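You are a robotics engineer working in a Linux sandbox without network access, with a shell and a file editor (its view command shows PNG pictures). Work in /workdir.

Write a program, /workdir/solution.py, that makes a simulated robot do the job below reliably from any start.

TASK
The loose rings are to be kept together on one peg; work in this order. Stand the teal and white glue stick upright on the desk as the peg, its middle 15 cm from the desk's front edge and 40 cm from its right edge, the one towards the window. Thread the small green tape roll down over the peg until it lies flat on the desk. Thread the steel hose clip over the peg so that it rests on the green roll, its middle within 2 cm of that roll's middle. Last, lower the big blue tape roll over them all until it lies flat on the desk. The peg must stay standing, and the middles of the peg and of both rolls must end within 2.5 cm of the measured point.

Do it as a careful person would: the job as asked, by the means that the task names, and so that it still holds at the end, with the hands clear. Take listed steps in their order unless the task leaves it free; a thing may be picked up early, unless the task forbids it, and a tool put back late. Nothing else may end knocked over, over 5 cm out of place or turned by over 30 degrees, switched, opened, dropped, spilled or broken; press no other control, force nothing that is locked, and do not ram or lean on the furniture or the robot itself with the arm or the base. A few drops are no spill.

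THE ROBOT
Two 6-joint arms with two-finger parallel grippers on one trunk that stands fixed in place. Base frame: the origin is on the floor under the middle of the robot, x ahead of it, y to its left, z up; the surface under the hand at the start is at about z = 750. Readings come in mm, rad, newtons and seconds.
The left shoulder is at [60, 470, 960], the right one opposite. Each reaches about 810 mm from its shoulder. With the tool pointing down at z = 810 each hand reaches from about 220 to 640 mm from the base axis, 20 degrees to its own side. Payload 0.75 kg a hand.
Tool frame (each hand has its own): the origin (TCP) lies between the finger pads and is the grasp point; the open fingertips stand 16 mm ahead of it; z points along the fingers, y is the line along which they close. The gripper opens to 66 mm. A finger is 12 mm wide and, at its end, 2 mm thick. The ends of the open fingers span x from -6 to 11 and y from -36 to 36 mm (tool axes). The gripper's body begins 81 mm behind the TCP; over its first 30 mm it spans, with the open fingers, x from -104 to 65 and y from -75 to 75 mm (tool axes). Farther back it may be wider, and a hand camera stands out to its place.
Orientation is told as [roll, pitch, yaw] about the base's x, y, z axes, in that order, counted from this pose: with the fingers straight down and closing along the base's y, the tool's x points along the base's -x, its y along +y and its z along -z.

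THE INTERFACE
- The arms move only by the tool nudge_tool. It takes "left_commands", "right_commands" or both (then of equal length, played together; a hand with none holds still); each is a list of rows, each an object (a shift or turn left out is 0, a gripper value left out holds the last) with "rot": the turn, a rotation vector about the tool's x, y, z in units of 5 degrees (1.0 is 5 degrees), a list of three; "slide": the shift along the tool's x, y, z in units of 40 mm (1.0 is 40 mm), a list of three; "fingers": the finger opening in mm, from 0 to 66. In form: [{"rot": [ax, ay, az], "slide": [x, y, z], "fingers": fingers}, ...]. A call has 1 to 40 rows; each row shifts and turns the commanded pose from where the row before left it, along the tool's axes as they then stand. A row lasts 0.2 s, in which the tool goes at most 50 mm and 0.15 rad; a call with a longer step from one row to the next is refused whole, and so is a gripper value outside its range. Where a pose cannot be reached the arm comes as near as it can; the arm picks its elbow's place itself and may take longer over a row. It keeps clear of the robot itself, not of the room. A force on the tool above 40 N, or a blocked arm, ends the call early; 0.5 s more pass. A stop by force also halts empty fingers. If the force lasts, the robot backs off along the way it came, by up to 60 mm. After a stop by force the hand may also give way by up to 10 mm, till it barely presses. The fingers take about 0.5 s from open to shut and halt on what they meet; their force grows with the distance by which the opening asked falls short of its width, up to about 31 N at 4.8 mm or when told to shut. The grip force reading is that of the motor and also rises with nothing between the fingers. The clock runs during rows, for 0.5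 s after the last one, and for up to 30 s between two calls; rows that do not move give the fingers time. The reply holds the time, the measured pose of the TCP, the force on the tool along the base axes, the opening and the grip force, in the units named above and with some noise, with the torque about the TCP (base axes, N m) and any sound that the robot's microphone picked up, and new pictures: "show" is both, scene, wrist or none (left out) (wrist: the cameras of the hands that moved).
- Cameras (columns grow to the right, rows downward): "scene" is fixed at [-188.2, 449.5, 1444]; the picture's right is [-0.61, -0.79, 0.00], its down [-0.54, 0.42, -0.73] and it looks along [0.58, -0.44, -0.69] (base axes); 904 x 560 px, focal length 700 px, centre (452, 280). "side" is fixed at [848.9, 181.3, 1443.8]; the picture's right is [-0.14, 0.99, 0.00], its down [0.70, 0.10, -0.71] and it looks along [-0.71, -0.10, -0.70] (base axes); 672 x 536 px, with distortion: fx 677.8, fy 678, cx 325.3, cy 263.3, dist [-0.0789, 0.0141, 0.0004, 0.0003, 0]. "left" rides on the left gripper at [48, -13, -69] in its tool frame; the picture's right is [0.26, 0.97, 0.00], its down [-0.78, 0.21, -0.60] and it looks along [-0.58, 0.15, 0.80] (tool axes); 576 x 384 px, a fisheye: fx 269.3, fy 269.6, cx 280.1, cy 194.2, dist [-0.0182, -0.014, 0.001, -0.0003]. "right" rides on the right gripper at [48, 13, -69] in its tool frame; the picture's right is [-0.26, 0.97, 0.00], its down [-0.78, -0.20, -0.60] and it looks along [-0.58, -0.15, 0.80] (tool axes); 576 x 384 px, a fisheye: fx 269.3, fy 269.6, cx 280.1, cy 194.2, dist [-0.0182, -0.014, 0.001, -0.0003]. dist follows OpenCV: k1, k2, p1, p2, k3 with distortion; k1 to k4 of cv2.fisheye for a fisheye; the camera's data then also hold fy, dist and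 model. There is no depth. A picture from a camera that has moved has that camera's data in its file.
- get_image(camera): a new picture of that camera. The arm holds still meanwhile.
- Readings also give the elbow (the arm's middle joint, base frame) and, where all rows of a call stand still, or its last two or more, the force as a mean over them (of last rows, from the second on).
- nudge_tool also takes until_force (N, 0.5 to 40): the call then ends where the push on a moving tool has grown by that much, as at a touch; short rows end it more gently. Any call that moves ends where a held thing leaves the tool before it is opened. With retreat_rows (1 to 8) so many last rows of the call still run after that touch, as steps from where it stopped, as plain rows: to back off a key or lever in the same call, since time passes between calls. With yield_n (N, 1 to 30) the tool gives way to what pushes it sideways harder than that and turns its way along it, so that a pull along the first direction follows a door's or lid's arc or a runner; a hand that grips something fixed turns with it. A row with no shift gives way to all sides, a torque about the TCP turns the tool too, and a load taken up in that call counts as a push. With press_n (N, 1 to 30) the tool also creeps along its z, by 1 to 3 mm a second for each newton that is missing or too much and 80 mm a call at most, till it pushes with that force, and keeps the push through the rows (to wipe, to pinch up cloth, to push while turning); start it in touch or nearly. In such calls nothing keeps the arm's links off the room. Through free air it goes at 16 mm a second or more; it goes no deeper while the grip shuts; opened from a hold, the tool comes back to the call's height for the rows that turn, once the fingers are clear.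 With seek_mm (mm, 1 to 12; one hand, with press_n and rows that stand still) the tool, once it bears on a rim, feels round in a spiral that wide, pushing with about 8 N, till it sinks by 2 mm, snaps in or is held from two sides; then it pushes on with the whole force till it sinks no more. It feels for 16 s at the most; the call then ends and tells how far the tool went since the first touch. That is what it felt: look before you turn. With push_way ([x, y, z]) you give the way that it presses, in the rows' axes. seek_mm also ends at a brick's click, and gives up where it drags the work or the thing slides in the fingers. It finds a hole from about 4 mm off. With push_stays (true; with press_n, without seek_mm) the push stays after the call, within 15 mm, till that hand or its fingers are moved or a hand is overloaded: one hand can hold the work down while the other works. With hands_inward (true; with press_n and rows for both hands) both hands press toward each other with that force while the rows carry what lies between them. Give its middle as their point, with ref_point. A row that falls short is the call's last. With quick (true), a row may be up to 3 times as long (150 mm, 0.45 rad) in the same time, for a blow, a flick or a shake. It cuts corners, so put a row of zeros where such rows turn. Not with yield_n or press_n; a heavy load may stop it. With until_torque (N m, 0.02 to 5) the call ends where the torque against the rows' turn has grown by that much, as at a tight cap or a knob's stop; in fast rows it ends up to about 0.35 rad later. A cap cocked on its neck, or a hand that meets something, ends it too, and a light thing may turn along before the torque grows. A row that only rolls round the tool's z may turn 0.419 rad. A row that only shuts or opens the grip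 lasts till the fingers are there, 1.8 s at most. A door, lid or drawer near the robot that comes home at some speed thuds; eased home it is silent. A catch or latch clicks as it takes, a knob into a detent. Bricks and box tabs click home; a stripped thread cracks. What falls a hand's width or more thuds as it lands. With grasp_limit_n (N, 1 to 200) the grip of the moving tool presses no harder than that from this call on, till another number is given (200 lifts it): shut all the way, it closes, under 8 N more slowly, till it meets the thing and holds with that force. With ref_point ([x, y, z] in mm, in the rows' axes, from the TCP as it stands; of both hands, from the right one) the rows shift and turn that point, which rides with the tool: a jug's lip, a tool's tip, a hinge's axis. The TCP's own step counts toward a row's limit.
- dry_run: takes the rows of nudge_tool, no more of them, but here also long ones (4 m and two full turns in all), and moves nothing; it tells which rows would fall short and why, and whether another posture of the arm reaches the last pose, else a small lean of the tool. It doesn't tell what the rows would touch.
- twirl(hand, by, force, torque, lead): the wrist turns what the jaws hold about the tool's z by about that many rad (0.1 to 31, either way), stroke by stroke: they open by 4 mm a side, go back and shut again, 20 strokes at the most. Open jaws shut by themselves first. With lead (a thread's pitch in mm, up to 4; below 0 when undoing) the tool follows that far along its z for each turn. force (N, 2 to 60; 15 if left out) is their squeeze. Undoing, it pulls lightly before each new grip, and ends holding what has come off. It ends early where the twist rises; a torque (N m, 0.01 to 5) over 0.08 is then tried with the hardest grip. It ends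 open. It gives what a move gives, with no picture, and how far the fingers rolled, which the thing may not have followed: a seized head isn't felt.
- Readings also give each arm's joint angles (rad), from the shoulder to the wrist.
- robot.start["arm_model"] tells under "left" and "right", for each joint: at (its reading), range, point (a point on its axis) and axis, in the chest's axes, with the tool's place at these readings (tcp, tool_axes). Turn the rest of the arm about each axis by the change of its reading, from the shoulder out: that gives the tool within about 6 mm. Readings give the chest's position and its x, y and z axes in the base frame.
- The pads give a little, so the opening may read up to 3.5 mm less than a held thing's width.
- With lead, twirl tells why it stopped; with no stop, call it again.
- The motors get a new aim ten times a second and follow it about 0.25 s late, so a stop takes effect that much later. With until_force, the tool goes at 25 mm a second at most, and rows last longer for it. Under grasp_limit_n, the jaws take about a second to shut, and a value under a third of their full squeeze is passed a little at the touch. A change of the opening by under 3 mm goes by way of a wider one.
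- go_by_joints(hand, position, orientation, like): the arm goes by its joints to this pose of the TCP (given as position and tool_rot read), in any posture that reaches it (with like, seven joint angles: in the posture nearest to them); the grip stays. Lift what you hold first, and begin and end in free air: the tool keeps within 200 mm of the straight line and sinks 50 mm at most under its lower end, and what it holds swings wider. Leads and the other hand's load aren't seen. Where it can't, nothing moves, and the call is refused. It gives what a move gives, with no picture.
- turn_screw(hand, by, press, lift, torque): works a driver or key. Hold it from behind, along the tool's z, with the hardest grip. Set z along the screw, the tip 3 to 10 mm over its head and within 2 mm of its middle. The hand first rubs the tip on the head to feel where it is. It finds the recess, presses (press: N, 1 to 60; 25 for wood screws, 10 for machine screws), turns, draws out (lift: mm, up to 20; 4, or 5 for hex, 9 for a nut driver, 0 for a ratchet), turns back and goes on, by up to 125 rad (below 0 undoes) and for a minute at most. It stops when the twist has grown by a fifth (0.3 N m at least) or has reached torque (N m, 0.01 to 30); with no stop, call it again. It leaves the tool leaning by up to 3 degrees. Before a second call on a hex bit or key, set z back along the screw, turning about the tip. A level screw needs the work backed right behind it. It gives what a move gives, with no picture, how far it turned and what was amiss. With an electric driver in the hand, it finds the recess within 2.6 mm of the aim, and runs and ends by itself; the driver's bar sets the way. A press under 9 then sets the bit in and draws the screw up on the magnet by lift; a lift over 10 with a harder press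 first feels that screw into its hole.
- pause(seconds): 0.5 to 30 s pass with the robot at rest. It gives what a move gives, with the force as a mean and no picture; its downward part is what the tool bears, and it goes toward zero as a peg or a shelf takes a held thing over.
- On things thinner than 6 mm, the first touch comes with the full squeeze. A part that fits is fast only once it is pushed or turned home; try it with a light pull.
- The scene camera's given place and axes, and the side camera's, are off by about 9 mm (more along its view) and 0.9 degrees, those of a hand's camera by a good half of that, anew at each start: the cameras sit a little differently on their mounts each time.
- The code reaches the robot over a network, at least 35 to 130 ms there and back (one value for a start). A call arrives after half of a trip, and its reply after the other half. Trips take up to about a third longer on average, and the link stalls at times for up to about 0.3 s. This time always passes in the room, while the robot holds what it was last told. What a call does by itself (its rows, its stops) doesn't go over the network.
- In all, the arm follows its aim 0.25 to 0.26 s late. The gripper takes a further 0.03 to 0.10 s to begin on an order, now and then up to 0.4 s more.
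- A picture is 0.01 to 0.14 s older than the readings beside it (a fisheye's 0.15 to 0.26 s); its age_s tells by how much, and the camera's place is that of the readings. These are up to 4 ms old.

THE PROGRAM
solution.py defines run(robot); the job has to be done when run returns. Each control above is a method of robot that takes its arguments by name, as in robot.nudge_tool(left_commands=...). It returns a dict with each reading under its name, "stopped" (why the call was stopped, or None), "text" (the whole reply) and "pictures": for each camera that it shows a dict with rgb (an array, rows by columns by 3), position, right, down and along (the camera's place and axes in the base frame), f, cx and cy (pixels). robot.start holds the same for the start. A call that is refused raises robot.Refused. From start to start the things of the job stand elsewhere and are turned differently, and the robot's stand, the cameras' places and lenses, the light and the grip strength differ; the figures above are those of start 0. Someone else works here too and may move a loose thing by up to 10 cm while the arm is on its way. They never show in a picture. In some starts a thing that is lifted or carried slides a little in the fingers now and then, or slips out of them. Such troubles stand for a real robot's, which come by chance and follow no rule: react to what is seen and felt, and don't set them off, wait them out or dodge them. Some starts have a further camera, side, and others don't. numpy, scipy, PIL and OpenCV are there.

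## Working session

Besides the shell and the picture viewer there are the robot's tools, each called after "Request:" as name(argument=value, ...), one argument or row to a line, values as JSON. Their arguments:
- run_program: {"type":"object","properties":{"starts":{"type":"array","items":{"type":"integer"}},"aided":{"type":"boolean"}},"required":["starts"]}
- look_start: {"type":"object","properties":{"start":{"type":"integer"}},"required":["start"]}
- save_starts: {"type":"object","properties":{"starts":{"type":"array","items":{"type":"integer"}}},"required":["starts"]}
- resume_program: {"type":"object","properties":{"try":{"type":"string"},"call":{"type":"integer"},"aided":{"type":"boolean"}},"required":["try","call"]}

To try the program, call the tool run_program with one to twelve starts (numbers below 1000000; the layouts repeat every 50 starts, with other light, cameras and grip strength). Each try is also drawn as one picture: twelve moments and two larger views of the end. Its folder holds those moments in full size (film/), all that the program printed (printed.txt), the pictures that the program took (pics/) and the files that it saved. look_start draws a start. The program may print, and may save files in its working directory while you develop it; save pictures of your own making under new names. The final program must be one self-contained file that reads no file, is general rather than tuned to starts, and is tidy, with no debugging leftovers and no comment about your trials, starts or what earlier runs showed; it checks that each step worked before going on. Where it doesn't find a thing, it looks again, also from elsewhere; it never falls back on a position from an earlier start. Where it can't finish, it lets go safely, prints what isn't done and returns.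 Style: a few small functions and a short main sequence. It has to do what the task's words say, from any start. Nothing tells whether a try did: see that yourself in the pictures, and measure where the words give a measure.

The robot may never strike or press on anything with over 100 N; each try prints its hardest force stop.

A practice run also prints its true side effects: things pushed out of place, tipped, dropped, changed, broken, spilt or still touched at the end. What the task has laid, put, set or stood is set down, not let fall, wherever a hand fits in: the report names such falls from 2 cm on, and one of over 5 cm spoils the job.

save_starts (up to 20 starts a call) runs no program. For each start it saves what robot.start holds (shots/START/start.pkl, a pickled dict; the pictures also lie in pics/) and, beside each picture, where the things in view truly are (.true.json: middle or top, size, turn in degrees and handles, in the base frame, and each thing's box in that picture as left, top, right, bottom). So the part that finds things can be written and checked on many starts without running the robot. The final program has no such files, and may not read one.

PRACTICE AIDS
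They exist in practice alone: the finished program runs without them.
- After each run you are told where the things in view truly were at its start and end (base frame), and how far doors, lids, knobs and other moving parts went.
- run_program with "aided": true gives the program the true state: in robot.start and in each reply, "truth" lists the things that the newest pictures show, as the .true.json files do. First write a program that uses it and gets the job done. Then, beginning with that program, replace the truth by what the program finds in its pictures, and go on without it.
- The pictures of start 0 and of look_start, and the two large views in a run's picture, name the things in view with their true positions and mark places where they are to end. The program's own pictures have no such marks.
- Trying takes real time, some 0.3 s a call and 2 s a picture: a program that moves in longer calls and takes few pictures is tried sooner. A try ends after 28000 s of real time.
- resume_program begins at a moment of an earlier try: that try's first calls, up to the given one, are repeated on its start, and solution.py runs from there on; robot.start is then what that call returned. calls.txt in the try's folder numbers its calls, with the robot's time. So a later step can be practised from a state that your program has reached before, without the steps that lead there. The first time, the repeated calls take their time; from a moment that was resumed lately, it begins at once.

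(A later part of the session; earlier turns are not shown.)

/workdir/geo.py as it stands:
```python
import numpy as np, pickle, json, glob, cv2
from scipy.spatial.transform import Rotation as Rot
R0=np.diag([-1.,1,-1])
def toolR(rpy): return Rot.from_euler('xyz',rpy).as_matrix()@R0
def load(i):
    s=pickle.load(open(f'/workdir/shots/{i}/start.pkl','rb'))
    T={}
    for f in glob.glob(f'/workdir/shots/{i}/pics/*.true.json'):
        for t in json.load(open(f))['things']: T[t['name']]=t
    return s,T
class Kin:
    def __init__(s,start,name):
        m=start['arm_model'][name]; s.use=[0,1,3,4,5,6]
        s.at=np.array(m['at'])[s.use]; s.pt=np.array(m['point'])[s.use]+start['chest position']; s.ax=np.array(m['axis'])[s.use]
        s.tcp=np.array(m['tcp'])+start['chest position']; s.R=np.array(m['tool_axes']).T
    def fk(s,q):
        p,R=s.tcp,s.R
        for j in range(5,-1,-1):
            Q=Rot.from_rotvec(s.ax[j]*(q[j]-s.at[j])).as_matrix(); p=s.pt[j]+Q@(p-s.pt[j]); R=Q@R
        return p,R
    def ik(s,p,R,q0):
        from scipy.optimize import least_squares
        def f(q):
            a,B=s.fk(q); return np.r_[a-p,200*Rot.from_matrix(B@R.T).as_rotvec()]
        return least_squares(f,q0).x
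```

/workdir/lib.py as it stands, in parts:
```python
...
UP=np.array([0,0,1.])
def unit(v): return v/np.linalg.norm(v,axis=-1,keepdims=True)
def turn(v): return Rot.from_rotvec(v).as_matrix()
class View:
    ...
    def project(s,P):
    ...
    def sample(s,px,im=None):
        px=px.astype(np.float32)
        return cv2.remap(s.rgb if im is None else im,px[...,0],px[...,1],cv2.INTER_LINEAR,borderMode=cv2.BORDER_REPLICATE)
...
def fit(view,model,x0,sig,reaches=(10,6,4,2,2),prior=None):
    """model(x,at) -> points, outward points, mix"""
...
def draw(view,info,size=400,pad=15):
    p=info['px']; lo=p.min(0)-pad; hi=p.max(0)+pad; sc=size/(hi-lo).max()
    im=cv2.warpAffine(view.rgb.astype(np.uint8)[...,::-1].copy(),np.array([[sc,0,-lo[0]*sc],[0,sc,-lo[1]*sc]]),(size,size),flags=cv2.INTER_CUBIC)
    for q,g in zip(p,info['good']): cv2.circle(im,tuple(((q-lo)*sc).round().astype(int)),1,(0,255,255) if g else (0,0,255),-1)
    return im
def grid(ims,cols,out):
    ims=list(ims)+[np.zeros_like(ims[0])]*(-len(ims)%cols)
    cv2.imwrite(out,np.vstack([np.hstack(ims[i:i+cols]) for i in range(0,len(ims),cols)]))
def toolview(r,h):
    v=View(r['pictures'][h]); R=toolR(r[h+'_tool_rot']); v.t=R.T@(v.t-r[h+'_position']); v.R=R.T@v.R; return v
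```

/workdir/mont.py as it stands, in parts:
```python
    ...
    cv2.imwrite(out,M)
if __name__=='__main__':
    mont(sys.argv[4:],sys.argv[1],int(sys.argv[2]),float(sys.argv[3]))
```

View /workdir/tmp/a.png

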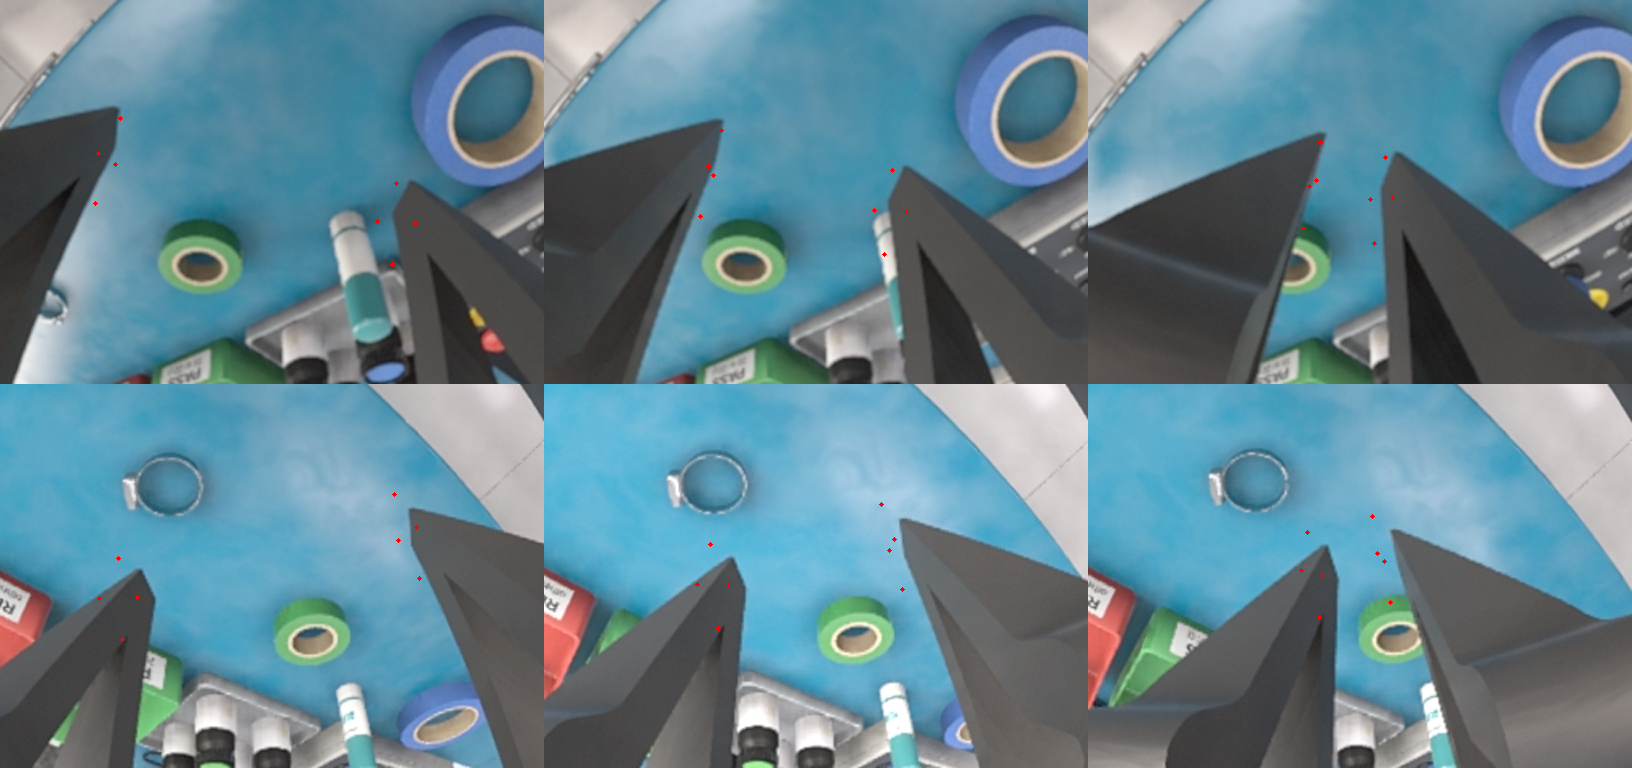

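```bash
cd /workdir; cat > fing.py <<'E'
from lib import *
import copy
V0=np.array([[16,9,-10],[5,1,16],[-4,0,16],[-7,0,-10]],float)
def fingers(V,w):
    P=[];O=[]
    for s in (1,-1):
        W=(V+[0,w/2,0])*[1,s,1]
        for k,(n,a,b) in enumerate([(14,0,.93),(5,.25,.8),(14,.07,1)]):
            t=np.linspace(a,b,n)[:,None]; p=W[k]+(W[k+1]-W[k])*t
            P.append(p);O.append(p+s*.1*unit(W[k+1]-W[k]))
    return np.vstack(P),np.vstack(O)
def fmodel(v,V,w,sign=1):
    P,O=fingers(V,w); mix=np.tile([0,0,-1.*sign],(len(P),1))
    def m(x,at):
        Q=turn(x[3:6]); return (P-v.t)@Q.T+v.t+x[:3],(O-v.t)@Q.T+v.t+x[:3],mix
    return m
def calib(v,V,w):
    m=fmodel(v,V,w); best=None
    for a in (-7,0,7):
        for b in (-7,0,7):
            x,i=fit(v,m,np.r_[v.R[:,0]*a+v.R[:,1]*b,0,0,0],[5,5,5,1e-4,1e-4,1e-4],(14,8,4,2),prior=np.zeros(6))
            if best is None or i['share']>best[1]['share']: best=x,i
    return best
if __name__=='__main__':
    D=[]
    for i in range(40):
        s,T=load(i)
        for h in('left','right'): D.append(((i,h),toolview(s,h),s[h+'_grip_width']))
    for i in (0,2,11,22):
        for n,tag,p,R,r in pickle.load(open(f'runs/004_start{i}/log.pkl','rb')):
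            if tag in('cal','fing'): D.append(((i,n),toolview(r,n),r[n+'_grip_width']))
    # orientation of the normals
    v=D[0][1]; P,O=fingers(V0,66); px=v.project(P); T=v.project(O)-px; n=unit(T[:,::-1]*[1,-1]); print(px[[5,38]],n[[5,38]])
    V=V0.copy(); keys=sorted(set(d[0] for d in D))
    X={}
    for it in range(3):
        obs=[]
        for key,v,w in D:
            if it==0: x,i=calib(v,V,w)
            else: x,i=fit(v,fmodel(v,V,w),X[key],[5,5,5,1e-4,1e-4,1e-4],(6,3,2),prior=np.r_[0,0,0,X[key][3:]])
            if it==0: X[key]=x
            obs.append((key,v,w,i))
        print('share',np.sort([o[3]['share'] for o in obs])[[0,2,5,10,30,56,90]])
        free=[(0,0),(0,1),(1,0),(1,1),(1,2),(2,0),(2,1),(2,2),(3,0),(3,1)]
        def un(z):
            W=V.copy()
            for f,a in zip(free,z): W[f]=a
            return W,z[10:].reshape(-1,6)
        from scipy.sparse import lil_matrix
        def res(z):
            W,Y=un(z); out=[]
            for key,v,w,i in obs:
                P=fmodel(v,W,w)(Y[keys.index(key)],0)[0]
                out.append(((v.project(P)-i['found'])*i['nrm']).sum(1)*i['w']*(abs(i['r'])<(4 if it==0 else 1.5)))
            return np.r_[np.concatenate(out),(Y/[3,3,3,.006,.006,.006]).ravel()*.5]
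        S=lil_matrix((len(obs)*66+len(keys)*6,10+6*len(keys)))
        for k,o in enumerate(obs): j=10+6*keys.index(o[0]); S[k*66:k*66+66,:10]=1; S[k*66:k*66+66,j:j+6]=1
        for j in range(6*len(keys)): S[len(obs)*66+j,10+j]=1
        z0=np.r_[[V[f] for f in free],np.concatenate([X[k] for k in keys])]
        sol=least_squares(res,z0,jac_sparsity=S,x_scale=np.r_[np.ones(10),np.tile([1,1,1,.003,.003,.003],len(keys))],max_nfev=25,tr_options=dict(atol=1e-10,btol=1e-10))
        V,Y=un(sol.x); X=dict(zip(keys,Y)); print(V.tolist(),np.sqrt((sol.fun**2).mean()),Y.mean(0),Y.std(0)*[1,1,1,57,57,57])
    pickle.dump((V,X),open('fing.pkl','wb'))
    obs.sort(key=lambda o:o[3]['share'])
    grid([draw(o[1],o[3]) for o in obs[:4]+obs[50:52]+obs[-2:]],4,'tmp/a.png')
E
time python3 fing.py
```

```text
[[398.14 191.92]
 [159.74 137.43]] [[-0.39  0.92]
 [ 0.    1.  ]]
share [0.05 0.08 0.08 0.09 0.12 0.17 0.2 ]
[[-6.67071550628641, -25.898978774396134, -10.0], [5.949413467872478, -3.1469939107632237, -49.811895710135836], [-1.9317983474325966, -3.861867919896318, -44.91508345822002], [10.05145590230745, -3.441615051067585, -10.0]] 2.7865208557371757 [-0.08 -0.24 49.15  0.    0.01 -0.  ] [ 8.4   8.02 13.97  2.49  1.77  5.27]
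share [0.   0.   0.02 0.03 0.05 0.08 0.11]
[[-1.7124327212924952, -87.25087851989419, -10.0], [25.86025414282746, -8.28236811101092, -120.71065121432464], [22.380272670337305, -8.114375275847088, -122.92747030727435], [77.05592153954889, -8.756227581423515, -10.0]] 3.3875240273896856 [ 1.36 -2.27 65.94  0.    0.01  0.01] [12.66 12.46 18.36  3.49  2.71  5.69]
share [0.   0.   0.   0.   0.02 0.02 0.03]
[[6.656494208712257, -98.68826981326745, -10.0], [34.1877001504799, -23.385508140063724, -113.12108623616527], [25.956634684417878, -21.49481189552801, -116.03857182611331], [151.5943871279191, -31.813911114218705, -10.0]] 1.5282217834440317 [ 1.22  0.36 33.83  0.01  0.01  0.  ] [15.91 12.81 12.91  2.88  1.68  3.78]
real	1m37.540s
user	1m35.231s
sys	0m1.153s
```

View /workdir/tmp/a.png

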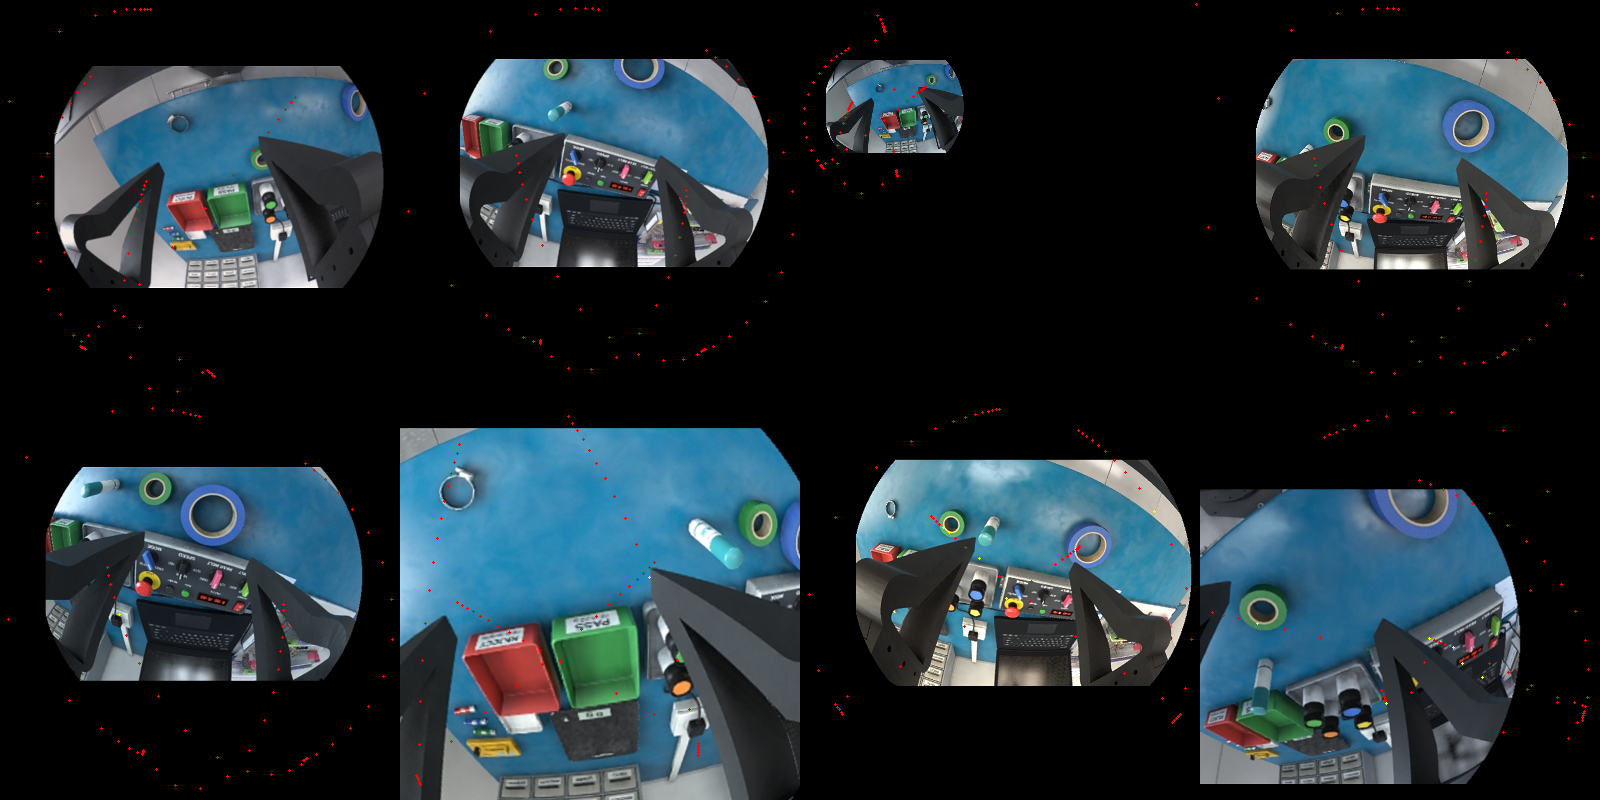

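```bash
cd /workdir; sed -i 's/O.append(p+s\*.1/O.append(p-s*.1/' fing.py; sed -i 's/for it in range(3)/for it in range(3)/' fing.py; time python3 fing.py
```

```text
[[398.14 191.92]
 [159.74 137.43]] [[ 0.39 -0.92]
 [-0.   -1.  ]]
share [0.23 0.27 0.29 0.32 0.38 0.41 0.47]
[[11.179290050853892, -6.72509499146036, -10.0], [9.234866258619254, -1.3051082778512502, -5.153720148213083], [-1.4479699631730578, -0.13092698474033104, -1.7276297089600485], [-5.655808372096149, 1.2655825614880565, -10.0]] 1.2061031187292108 [ 0.02 -0.06 16.57  0.    0.    0.  ] [3.72 4.4  4.6  1.18 0.74 0.73]
share [0.12 0.26 0.27 0.32 0.41 0.45 0.48]
[[16.06350381103346, -24.582981634394404, -10.0], [7.725825345970742, -0.37497677763477233, 10.185950689861478], [-1.0879707133530807, -0.16446486121094722, 10.545829633402125], [-9.973773446162635, 2.7510450021397084, -10.0]] 0.5224207595363171 [ 0.01 -0.13  3.4   0.    0.    0.  ] [4.08 3.93 4.   0.45 0.18 0.35]
share [0.3  0.32 0.33 0.36 0.41 0.47 0.52]
[[17.51037595392913, -25.13826788732941, -10.0], [7.05905513762187, -0.0432430227071952, 13.349044259661275], [-1.112312312123379, -0.04332109814644522, 13.454544032598996], [-9.942079881406137, 2.546446025491205, -10.0]] 0.5059752963232649 [ 0.   -0.15  1.13 -0.    0.    0.  ] [4.16 3.91 4.16 0.4  0.18 0.41]
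real	1m5.227s
user	1m3.509s
sys	0m0.823s
```

View /workdir/tmp/a.png

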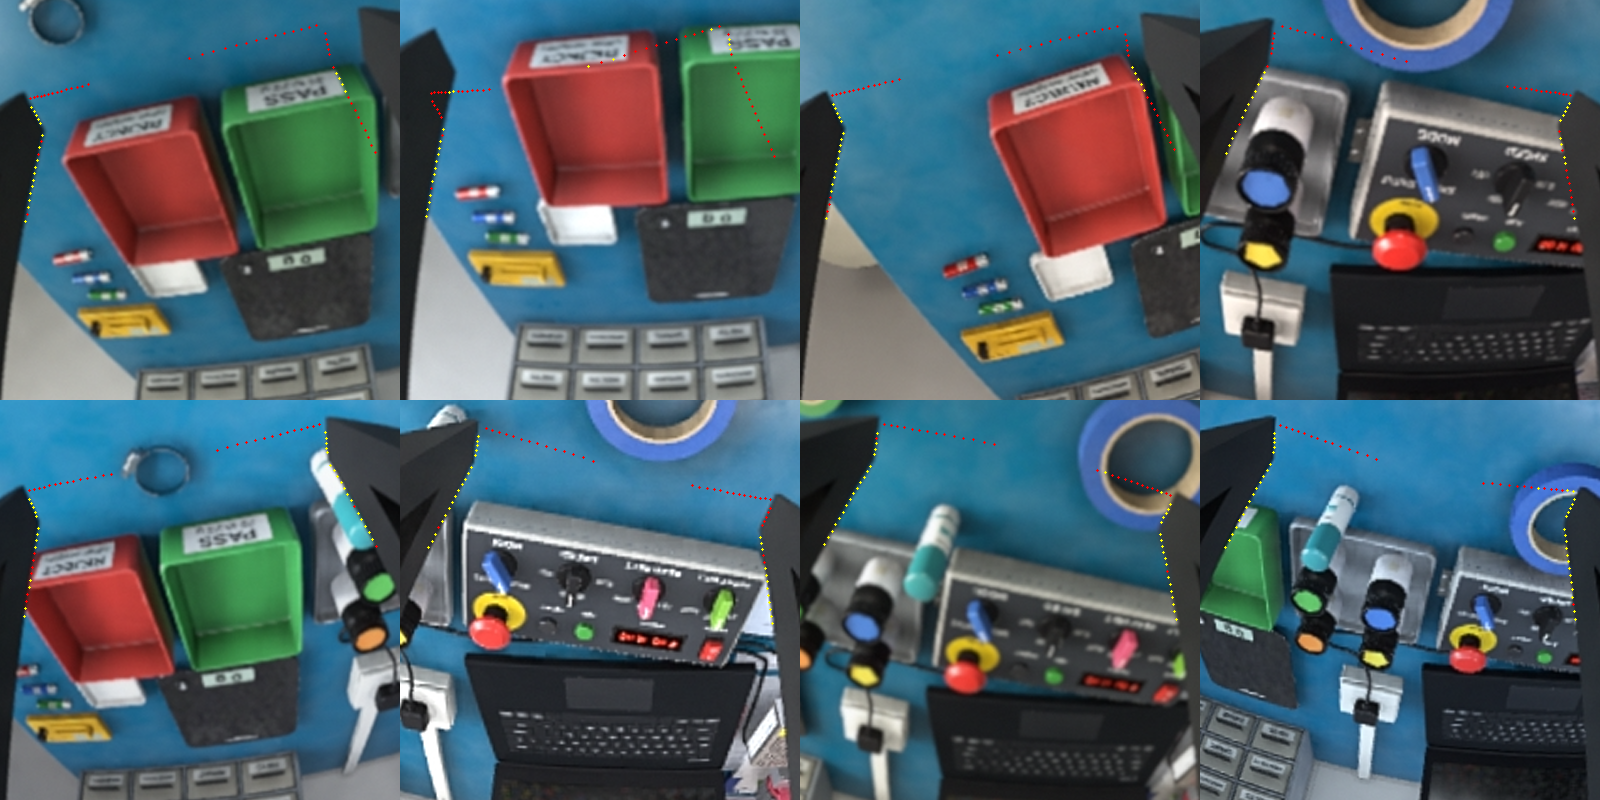

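```bash
cd /workdir; python3 - <<'E'
from fing import *
L=pickle.load(open('runs/004_start2/log.pkl','rb'))
r=[l[4] for l in L if l[1]=='cal'][0]; v=toolview(r,'left')
pts=np.array([[0,130],[118,107],[115,147],[25,345],[520,265],[411,182],[394,213],[415,380]])/1.6+[120,60]-.5
def res(z):
    V=np.array([[z[0],z[1],-10],[z[2],0.7,16],[z[3],0,16],[z[4],0,-10]])
    out=[]
    for s,p in((-1,pts[:4]),(1,pts[4:])):
        W=(V+[0,33,0])*[1,s,1]+z[5:8]; q=v.project(W)
        out+=list(q[1]-p[1])+list(q[2]-p[2])
        for a,b in((0,1),(3,2)):
            n=unit(p[a]-p[b])[::-1]*[1,-1]; out.append(n@(q[a]-p[b]))
    return np.r_[out,z[5:8]/4,(z[2]-6)]
s=least_squares(res,[16,9,5,-4,-7,0,0,0]); print(s.x,s.fun)
E
```

```text
[-12.85  96.55   6.24  -3.14  -9.09   3.85  -0.02  -4.21] [-2.13  1.15 -0.9   0.62  1.53  2.35 -0.17 -1.68 -1.43 -1.6   1.81  1.56  0.96 -0.   -1.05  0.24]
```

```bash
cd /workdir; sed -i 's/^V0=.*/V0=np.array([[10,9,-10],[6,.7,16],[-3,0,16],[-9,0,-10]],float)/; s/free=\[.*\]$/free=[(0,0),(0,1),(1,0),(1,1),(2,0),(2,1),(3,0),(3,1),(2,2),(1,2)]/; s/return np.r_\[np.concatenate(out),(Y\/\[3,3,3,.006,.006,.006\]).ravel()\*.5\]/return np.r_[np.concatenate(out),(Y\/[4,4,4,.006,.006,.006]).ravel()*.5,(z[:10]-[V0[f] for f in free])*[1,1,1,1,1,1,1,1,20,20]]/; s/S=lil_matrix((len(obs)\*66+len(keys)\*6,10+6\*len(keys)))/S=lil_matrix((len(obs)*66+len(keys)*6+10,10+6*len(keys))); S[-10:,:10]=1/; s/range(3):/range(4):/' fing.py; time python3 fing.py
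```

```text
[[393.21 199.78]
 [159.69 147.68]] [[ 0.66 -0.75]
 [-0.39 -0.92]]
share [0.24 0.27 0.33 0.35 0.44 0.48 0.53]
[[11.85507862438888, 10.953440487471937, -10.0], [6.601751591602312, 0.8566482535380143, 16.009304021249818], [-2.6602604896869377, 0.27443393299736796, 15.9144342786759], [-9.254247223374382, 1.1660090699400372, -10.0]] 1.0798387775391316 [ 2.    0.04  1.04 -0.    0.   -0.  ] [4.31 3.99 4.97 0.85 0.75 0.34]
share [0.24 0.36 0.39 0.52 0.68 0.76 0.83]
[[12.389693076122246, 12.001031110574822, -10.0], [7.1487659610906675, 0.6488329079780762, 16.039404523763167], [-2.533737683030148, 0.09394277132738206, 15.937937300157227], [-10.59993985934784, 1.9732839114457172, -10.0]] 0.5618015699035952 [ 1.91  0.04 -0.21 -0.    0.   -0.  ] [4.37 3.91 4.52 0.59 0.4  0.34]
share [0.38 0.39 0.48 0.71 0.82 0.85 0.92]
[[12.515366512462549, 12.608447907837064, -10.0], [7.528568801848005, 0.4030740141905651, 16.050513558802248], [-2.5531334166122157, 0.04840394416433525, 15.927022582178463], [-11.145344651526827, 2.272340998741651, -10.0]] 0.5474965927623426 [ 1.87  0.14 -0.92 -0.   -0.   -0.  ] [4.37 3.88 4.46 0.43 0.25 0.34]
share [0.41 0.59 0.7  0.76 0.82 0.88 0.92]
[[12.564415034779236, 12.698475573008478, -10.0], [7.631047107602894, 0.3349291490101326, 16.048698087115014], [-2.543542917550462, 0.051321921056098986, 15.929186451228059], [-11.329275560969268, 2.3676336251184438, -10.0]] 0.5695151731666233 [ 1.85  0.16 -1.1  -0.   -0.   -0.  ] [4.37 3.88 4.46 0.37 0.22 0.37]
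real	0m49.272s
user	0m48.314s
sys	0m0.725s
```

View /workdir/tmp/a.png

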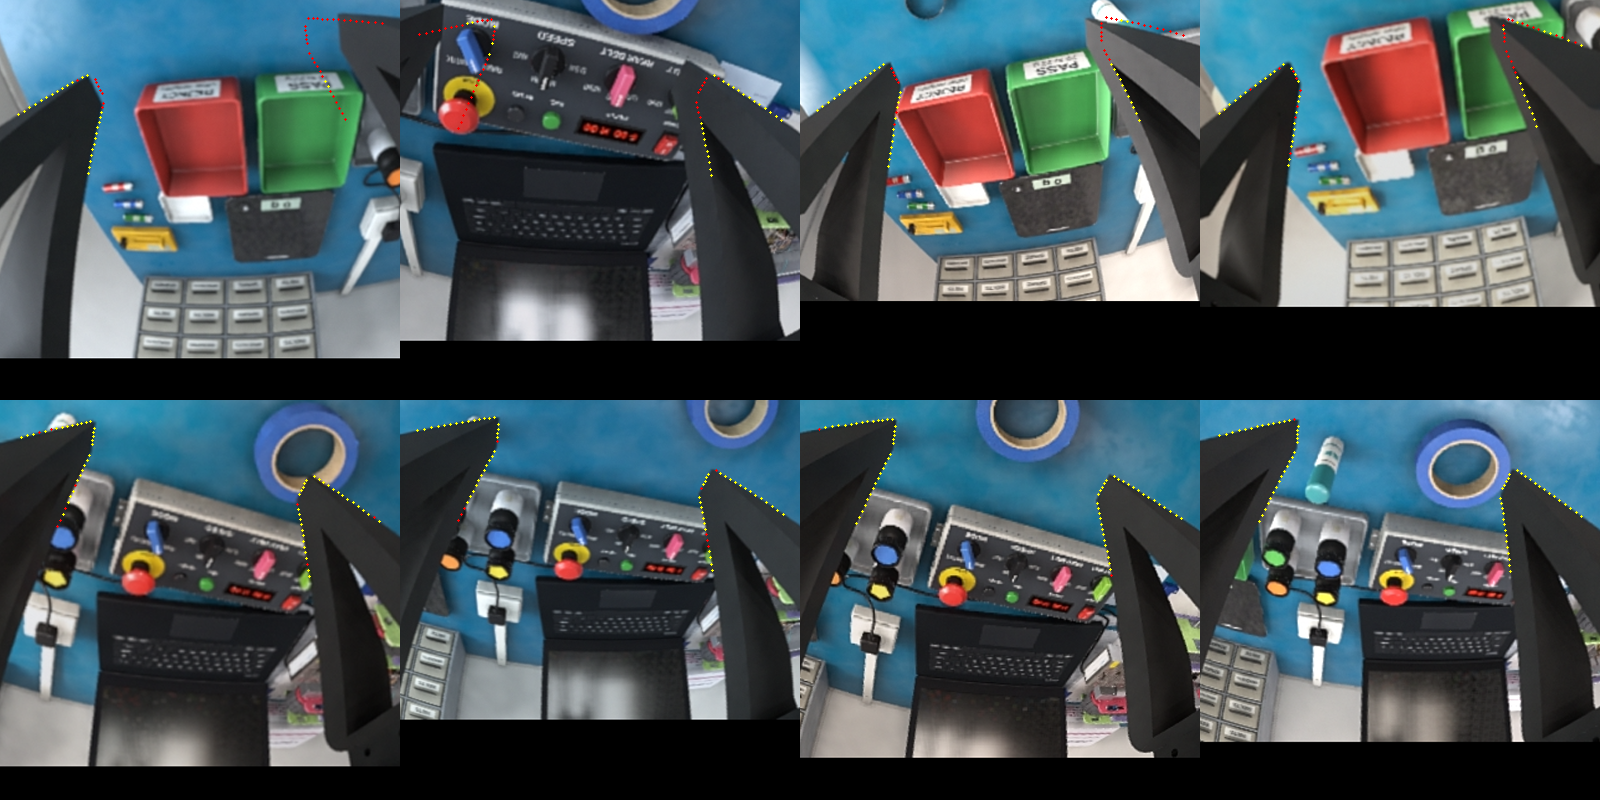

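```bash
cd /workdir; cat > fing2.py <<'E'
from fing import *
import fing
from scipy.sparse import lil_matrix
def calib(v,V,w):
    P,O=fingers(V,w); px=v.project(P); n=unit((v.project(O)-px)[:,::-1]*[1,-1])
    g=np.arange(-15,15.1,1.5); S=np.stack(np.meshgrid(g,g,g[::2]),-1).reshape(-1,3)@v.R.T
    q=v.project(P+S[:,None]); b=np.log(v.rgb.max(2)+10)
    sc=np.tanh((v.sample(q+3*n,b)-v.sample(q-3*n,b))/.3).sum(1)
    return fit(v,fmodel(v,V,w),np.r_[S[sc.argmax()],0,0,0],[5,5,5,1e-4,1e-4,1e-4],(5,3,2),prior=np.zeros(6))
if __name__=='__main__':
    D=[]
    for i in range(40):
        s,T=load(i)
        for h in('left','right'): D.append(((i,h),toolview(s,h),s[h+'_grip_width']))
    for i in (0,2,11,22):
        for n,tag,p,R,r in pickle.load(open(f'runs/004_start{i}/log.pkl','rb')):
            if tag in('cal','fing'): D.append(((i,n),toolview(r,n),r[n+'_grip_width']))
    V=pickle.load(open('fing.pkl','rb'))[0]+[1.8,0,0]; keys=sorted(set(d[0] for d in D))
    for it in range(2):
        obs=[];X={}
        for key,v,w in D:
            x,i=calib(v,V,w); X[key]=x; obs.append((key,v,w,i,x))
        print('share',np.sort([o[3]['share'] for o in obs])[[0,2,5,10,30,56,90]])
        if it==1:
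            for o in obs[80:96]: print(o[0],o[2],o[4][:3],round(o[3]['share'],2),round(o[3]['rms'],2))
            break
        free=[(0,0),(0,1),(1,0),(1,1),(2,0),(2,1),(3,0),(3,1),(2,2)]; nf=len(free)
        def un(z):
            W=V.copy()
            for f,a in zip(free,z): W[f]=a
            return W,z[nf:].reshape(-1,6)
        def res(z):
            W,Y=un(z); out=[]
            for key,v,w,i,x in obs:
                P=fmodel(v,W,w)(Y[keys.index(key)],0)[0]
                out.append(((v.project(P)-i['found'])*i['nrm']).sum(1)*i['w']*(abs(i['r'])<1.2)/.3)
            return np.r_[np.concatenate(out),(Y/[4,4,4,.006,.006,.006]).ravel()]
        z=np.r_[[V[f] for f in free],np.concatenate([X[k] for k in keys])]
        for k in range(3):
            r0=res(z); J=np.zeros((len(r0),len(z)))
            for j in range(nf): e=np.zeros(len(z)); e[j]=1e-4; J[:,j]=(res(z+e)-r0)/1e-4
            own=np.r_[np.repeat([keys.index(o[0]) for o in obs],66),np.repeat(np.arange(len(keys)),6)]
            for j in range(6): e=np.zeros(len(z)); e[nf+j::6]=1e-5; J[np.arange(len(r0)),nf+6*own+j]=(res(z+e)-r0)/1e-5
            z=z-np.linalg.solve(J.T@J,J.T@r0)
        V,Y=un(z); print(V.round(2).tolist(),np.sqrt((r0**2).mean())*.3,Y.mean(0),Y.std(0)*[1,1,1,57,57,57],abs(Y).max(0))
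    pickle.dump((V,X),open('fing2.pkl','wb'))
E
time python3 fing2.py
python3 - <<'E'
from lib import *
ims=[]
for i in (0,2,11,22):
    c=[]
    for n,tag,p,R,r in pickle.load(open(f'runs/004_start{i}/log.pkl','rb')):
        if tag=='pose':
            T={t['name']:t for t in r['truth']}; v=View(r['pictures'][n])
            if 'glue stick' in T:
                P=np.array(T['glue stick']['centre']); q=v.project(P)
                if 215<q[0]<355 and q[1]<300: c.append((np.linalg.norm(P-v.t),v,q))
    c.sort(key=lambda a:a[0])
    for d,v,q in c[:2]:
        ims.append(cv2.resize(cv2.getRectSubPix(v.pic['rgb'][...,::-1].copy(),(160,200),tuple(map(float,q))),None,fx=2.5,fy=2.5,interpolation=cv2.INTER_CUBIC))
grid(ims,4,'tmp/a.png')
E
```

```text
share [0.5  0.55 0.59 0.62 0.68 0.8  0.89]
[[14.36, 12.38, -10.0], [9.29, 0.41, 16.05], [-0.6, -0.07, 14.81], [-9.45, 2.4, -10.0]] 0.5491531372976058 [-0.01  0.05 -0.72 -0.    0.   -0.  ] [4.63 3.79 4.83 0.41 0.27 0.26] [12.22  9.78 12.86  0.03  0.01  0.01]
share [0.48 0.58 0.59 0.62 0.68 0.82 0.89]
(0, 'left') 66.2 [ 9.51 -0.56 -1.47] 0.82 0.33
(0, 'left') 40.0 [ 9.88 -0.27 -1.67] 0.88 0.38
(0, 'left') 15.0 [ 9.84 -0.21 -1.61] 0.88 0.33
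(0, 'left') 66.1 [ 9.72 -0.31 -1.52] 0.91 0.41
(0, 'right') 66.0 [ 0.1  -4.89  1.36] 0.67 0.15
(0, 'right') 40.1 [-0.24 -4.82  1.08] 0.82 0.44
(0, 'right') 15.1 [-1.26 -5.48  2.93] 0.68 0.21
(0, 'right') 66.0 [-0.25 -4.74  1.49] 0.67 0.21
(2, 'left') 66.2 [ 0.89  0.2  -2.36] 0.62 0.26
(2, 'left') 40.1 [ 0.89  0.18 -2.78] 0.76 0.41
(2, 'left') 15.1 [ 1.11  0.03 -3.63] 0.82 0.37
(2, 'left') 66.1 [ 0.96  0.23 -2.57] 0.67 0.26
(2, 'right') 65.9 [-8.46  3.23  2.86] 0.85 0.41
(2, 'right') 39.9 [-8.42  3.35  2.63] 0.94 0.3
(2, 'right') 15.2 [-8.59  2.79  3.24] 0.88 0.32
(2, 'right') 65.9 [-8.23  3.04  2.91] 0.82 0.37
real	0m24.094s
user	0m23.511s
sys	0m2.159s
```

View /workdir/tmp/a.png

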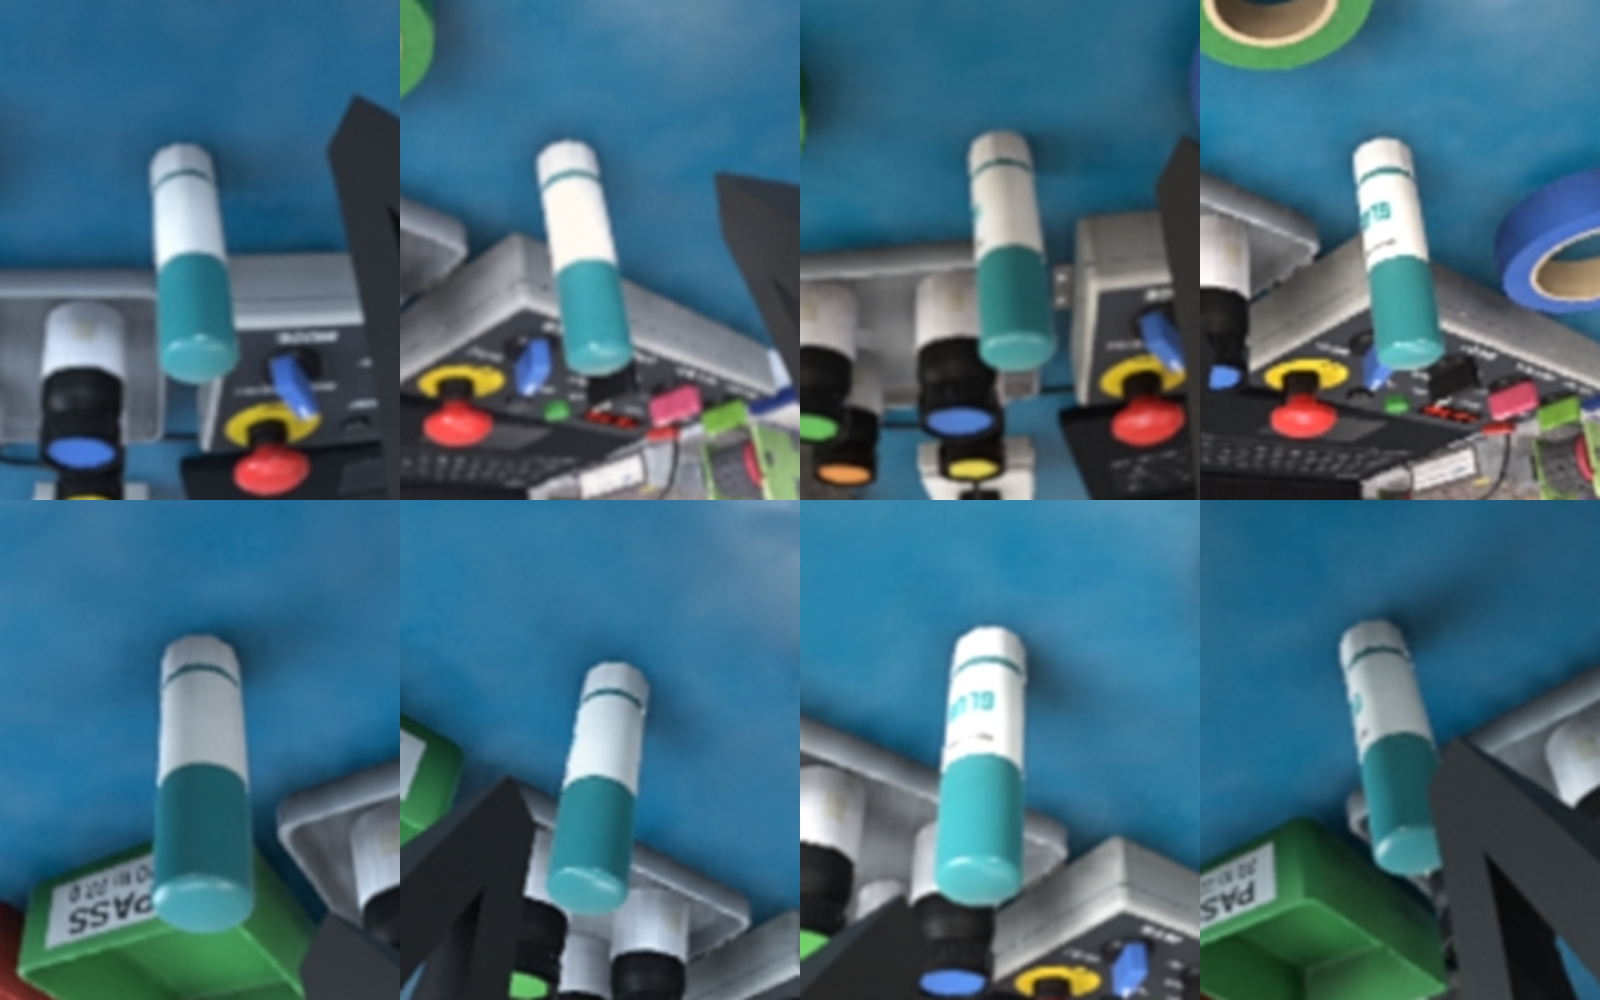

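```bash
cd /workdir; cat > solids.py <<'E'
from lib import *
GREEN=np.array([-.55,1,-.45]); BLUE=np.array([.45,-1,.55]); RED=np.array([1.,0,0]); ANY=np.zeros(3)
def outline(parts,base,axis,eye):
    """parts: (kind, radius, z0, z1, n, mix) -> function of (base,axis) giving points / tangents; silhouette frozen at the given pose"""
    base=np.asarray(base,float); d=eye-base; e1=d-(d@axis)[...,None]*axis; far=np.linalg.norm(e1,axis=-1,keepdims=True); e1=e1/far; e2=np.cross(axis,e1)
    P=[];O=[];M=[]
    for kind,r,z0,z1,n,mix in parts:
        a=np.arccos(np.minimum(r/far,1)); t=(np.arange(n)+.5)/n; t2=np.array([t,t+1e-3])[(slice(None),)+(None,)*(base.ndim-1)]
        if kind=='near': ph=a*(1-2*t2); z=z0+0*ph
        elif kind=='far': ph=-a-(2*np.pi-2*a)*t2; z=z0+0*ph
        elif kind=='all': ph=0*a-2*np.pi*t2; z=z0+0*ph
        elif kind=='sides':
            s=np.where(t<.5,-1,1); ph=a*s+0*t2; z=z0+(z1-z0)*(1-abs(1-2*t2))
        Q=base[...,None,:]+r*(np.cos(ph)[...,None]*e1[...,None,:]+np.sin(ph)[...,None]*e2[...,None,:])+z[...,None]*axis
        P.append(Q[0]);O.append(Q[1]);M.append(np.tile(mix,(n,1)))
    return np.concatenate(P,-2),np.concatenate(O,-2),np.vstack(M)
def roll(R,Rc,h,mix): return [('near',R,0,0,24,mix),('far',R,h,h,24,mix),('sides',R,2,h-2,6,mix),('all',Rc,h,h,36,-mix*0+RED)]
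def peg(rb=12.,rc=12.2,zc=57.,zt=94.,rt=11.5,r0=12.): return [('near',r0,0,0,8,ANY),('sides',rb,3,zc-2,20,ANY),('sides',rc,zc+2,90,16,ANY),('near',rc,zc,zc,12,-RED),('far',rt,zt,zt,10,ANY)]
PARTS={'insulating tape':roll(31,19,19,GREEN),'masking tape':roll(56,41,25,BLUE),'glue stick':peg()}
def smodel(v,parts):
    def m(x,at): return outline(parts,x[:3],unit(np.r_[x[3:5],1]),v.t)
    return m
def search(v,parts,cands,axis=UP):
    P,O,mix=outline(parts,cands,axis,v.t); px=v.project(P); n=unit((v.project(O)-px)[...,::-1]*[1,-1])
    d=v.sample(px-2*n)-v.sample(px+2*n)
    g=np.where(mix.any(1),(d*mix).sum(-1),np.linalg.norm(d,axis=-1)*.5)
    return np.tanh(g/30).mean(-1)
def locate(v,parts,c,span=40,step=2.5):
    g=np.arange(-span,span+.1,step); C=np.stack(np.meshgrid(g+c[0],g+c[1],[750.]),-1).reshape(-1,3)
    s=search(v,parts,C); 
    return fit(v,smodel(v,parts),np.r_[C[s.argmax()],0,0],[20,20,15,.08,.08],(6,4,3,2,2))
FV,FX=pickle.load(open('/workdir/fing2.pkl','rb'))
def calview(r,h,off):
    v=View(r['pictures'][h]); v.t=v.t-toolR(r[h+'_tool_rot'])@off; return v
if __name__=='__main__':
    ims=[];out=[]
    for i in (0,2,11,22):
        for k,(n,tag,p,R,r) in enumerate(pickle.load(open(f'runs/004_start{i}/log.pkl','rb'))):
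            if tag not in('pose','cal'): continue
            T={t['name']:t for t in r['truth']}; v=calview(r,n,FX[i,n][:3])
            for name,parts in PARTS.items():
                if name not in T: continue
                c=np.array(T[name]['centre']); q=v.project(c)
                if not(60<q[0]<516 and 20<q[1]<300): continue
                x,info=locate(v,parts,c); out.append((i,k,n,name,c,x,info,v,r))
    pickle.dump(out,open('fits.pkl','wb'))
    for name in PARTS:
        o=sorted([a for a in out if a[3]==name],key=lambda a:-a[6]['share']); print(name,np.array([a[6]['share'] for a in o]))
        ims+=[draw(a[7],a[6],320,8) for a in o[:25:5]]
    grid(ims,5,'tmp/a.png')
E
time python3 solids.py
```

```text
insulating tape [0.68 0.68 0.67 0.66 0.66 0.66 0.64 0.64 0.63 0.62 0.62 0.61 0.61 0.6  0.6  0.59 0.57 0.57 0.57 0.57 0.57 0.57 0.57 0.57 0.57 0.56 0.54 0.54 0.53 0.53 0.53 0.52 0.52 0.52 0.51 0.51 0.51 0.51 0.51
 0.51 0.5  0.5  0.5  0.5  0.5  0.5  0.5  0.49 0.49 0.49 0.49 0.48 0.48 0.48 0.47 0.47 0.47 0.46 0.46 0.46 0.46 0.46 0.46 0.44 0.44 0.44 0.43 0.42 0.42 0.41 0.39 0.37 0.37 0.37 0.37 0.34 0.34 0.33
 0.31 0.31 0.28 0.28 0.22 0.07 0.   0.  ]
masking tape [0.96 0.93 0.91 0.91 0.91 0.9  0.88 0.88 0.87 0.87 0.87 0.87 0.84 0.83 0.82 0.8  0.78 0.78 0.77 0.69 0.69 0.67 0.66 0.63 0.63 0.59 0.57 0.54 0.48 0.46 0.43 0.41 0.27 0.2  0.19 0.16 0.13 0.13 0.13
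 0.08 0.06 0.04 0.04 0.03 0.   0.   0.   0.   0.   0.   0.   0.   0.  ]
glue stick [0.94 0.92 0.89 0.89 0.89 0.88 0.88 0.88 0.88 0.88 0.88 0.88 0.88 0.88 0.86 0.86 0.86 0.85 0.85 0.85 0.85 0.85 0.85 0.85 0.83 0.83 0.83 0.83 0.83 0.83 0.83 0.83 0.82 0.82 0.82 0.82 0.82 0.82 0.82
 0.82 0.82 0.8  0.8  0.8  0.8  0.8  0.8  0.8  0.79 0.79 0.79 0.79 0.77 0.77 0.77 0.76 0.76 0.76 0.74 0.74 0.74 0.74 0.73 0.71 0.71 0.71 0.7  0.7  0.67 0.65 0.64 0.59 0.55 0.48 0.48 0.45 0.42 0.41
 0.41 0.35 0.35 0.33 0.26]/workdir/lib.py:5: RuntimeWarning: invalid value encountered in divide
  def unit(v): return v/np.linalg.norm(v,axis=-1,keepdims=True)

real	0m28.979s
user	0m26.382s
sys	0m2.832s
```

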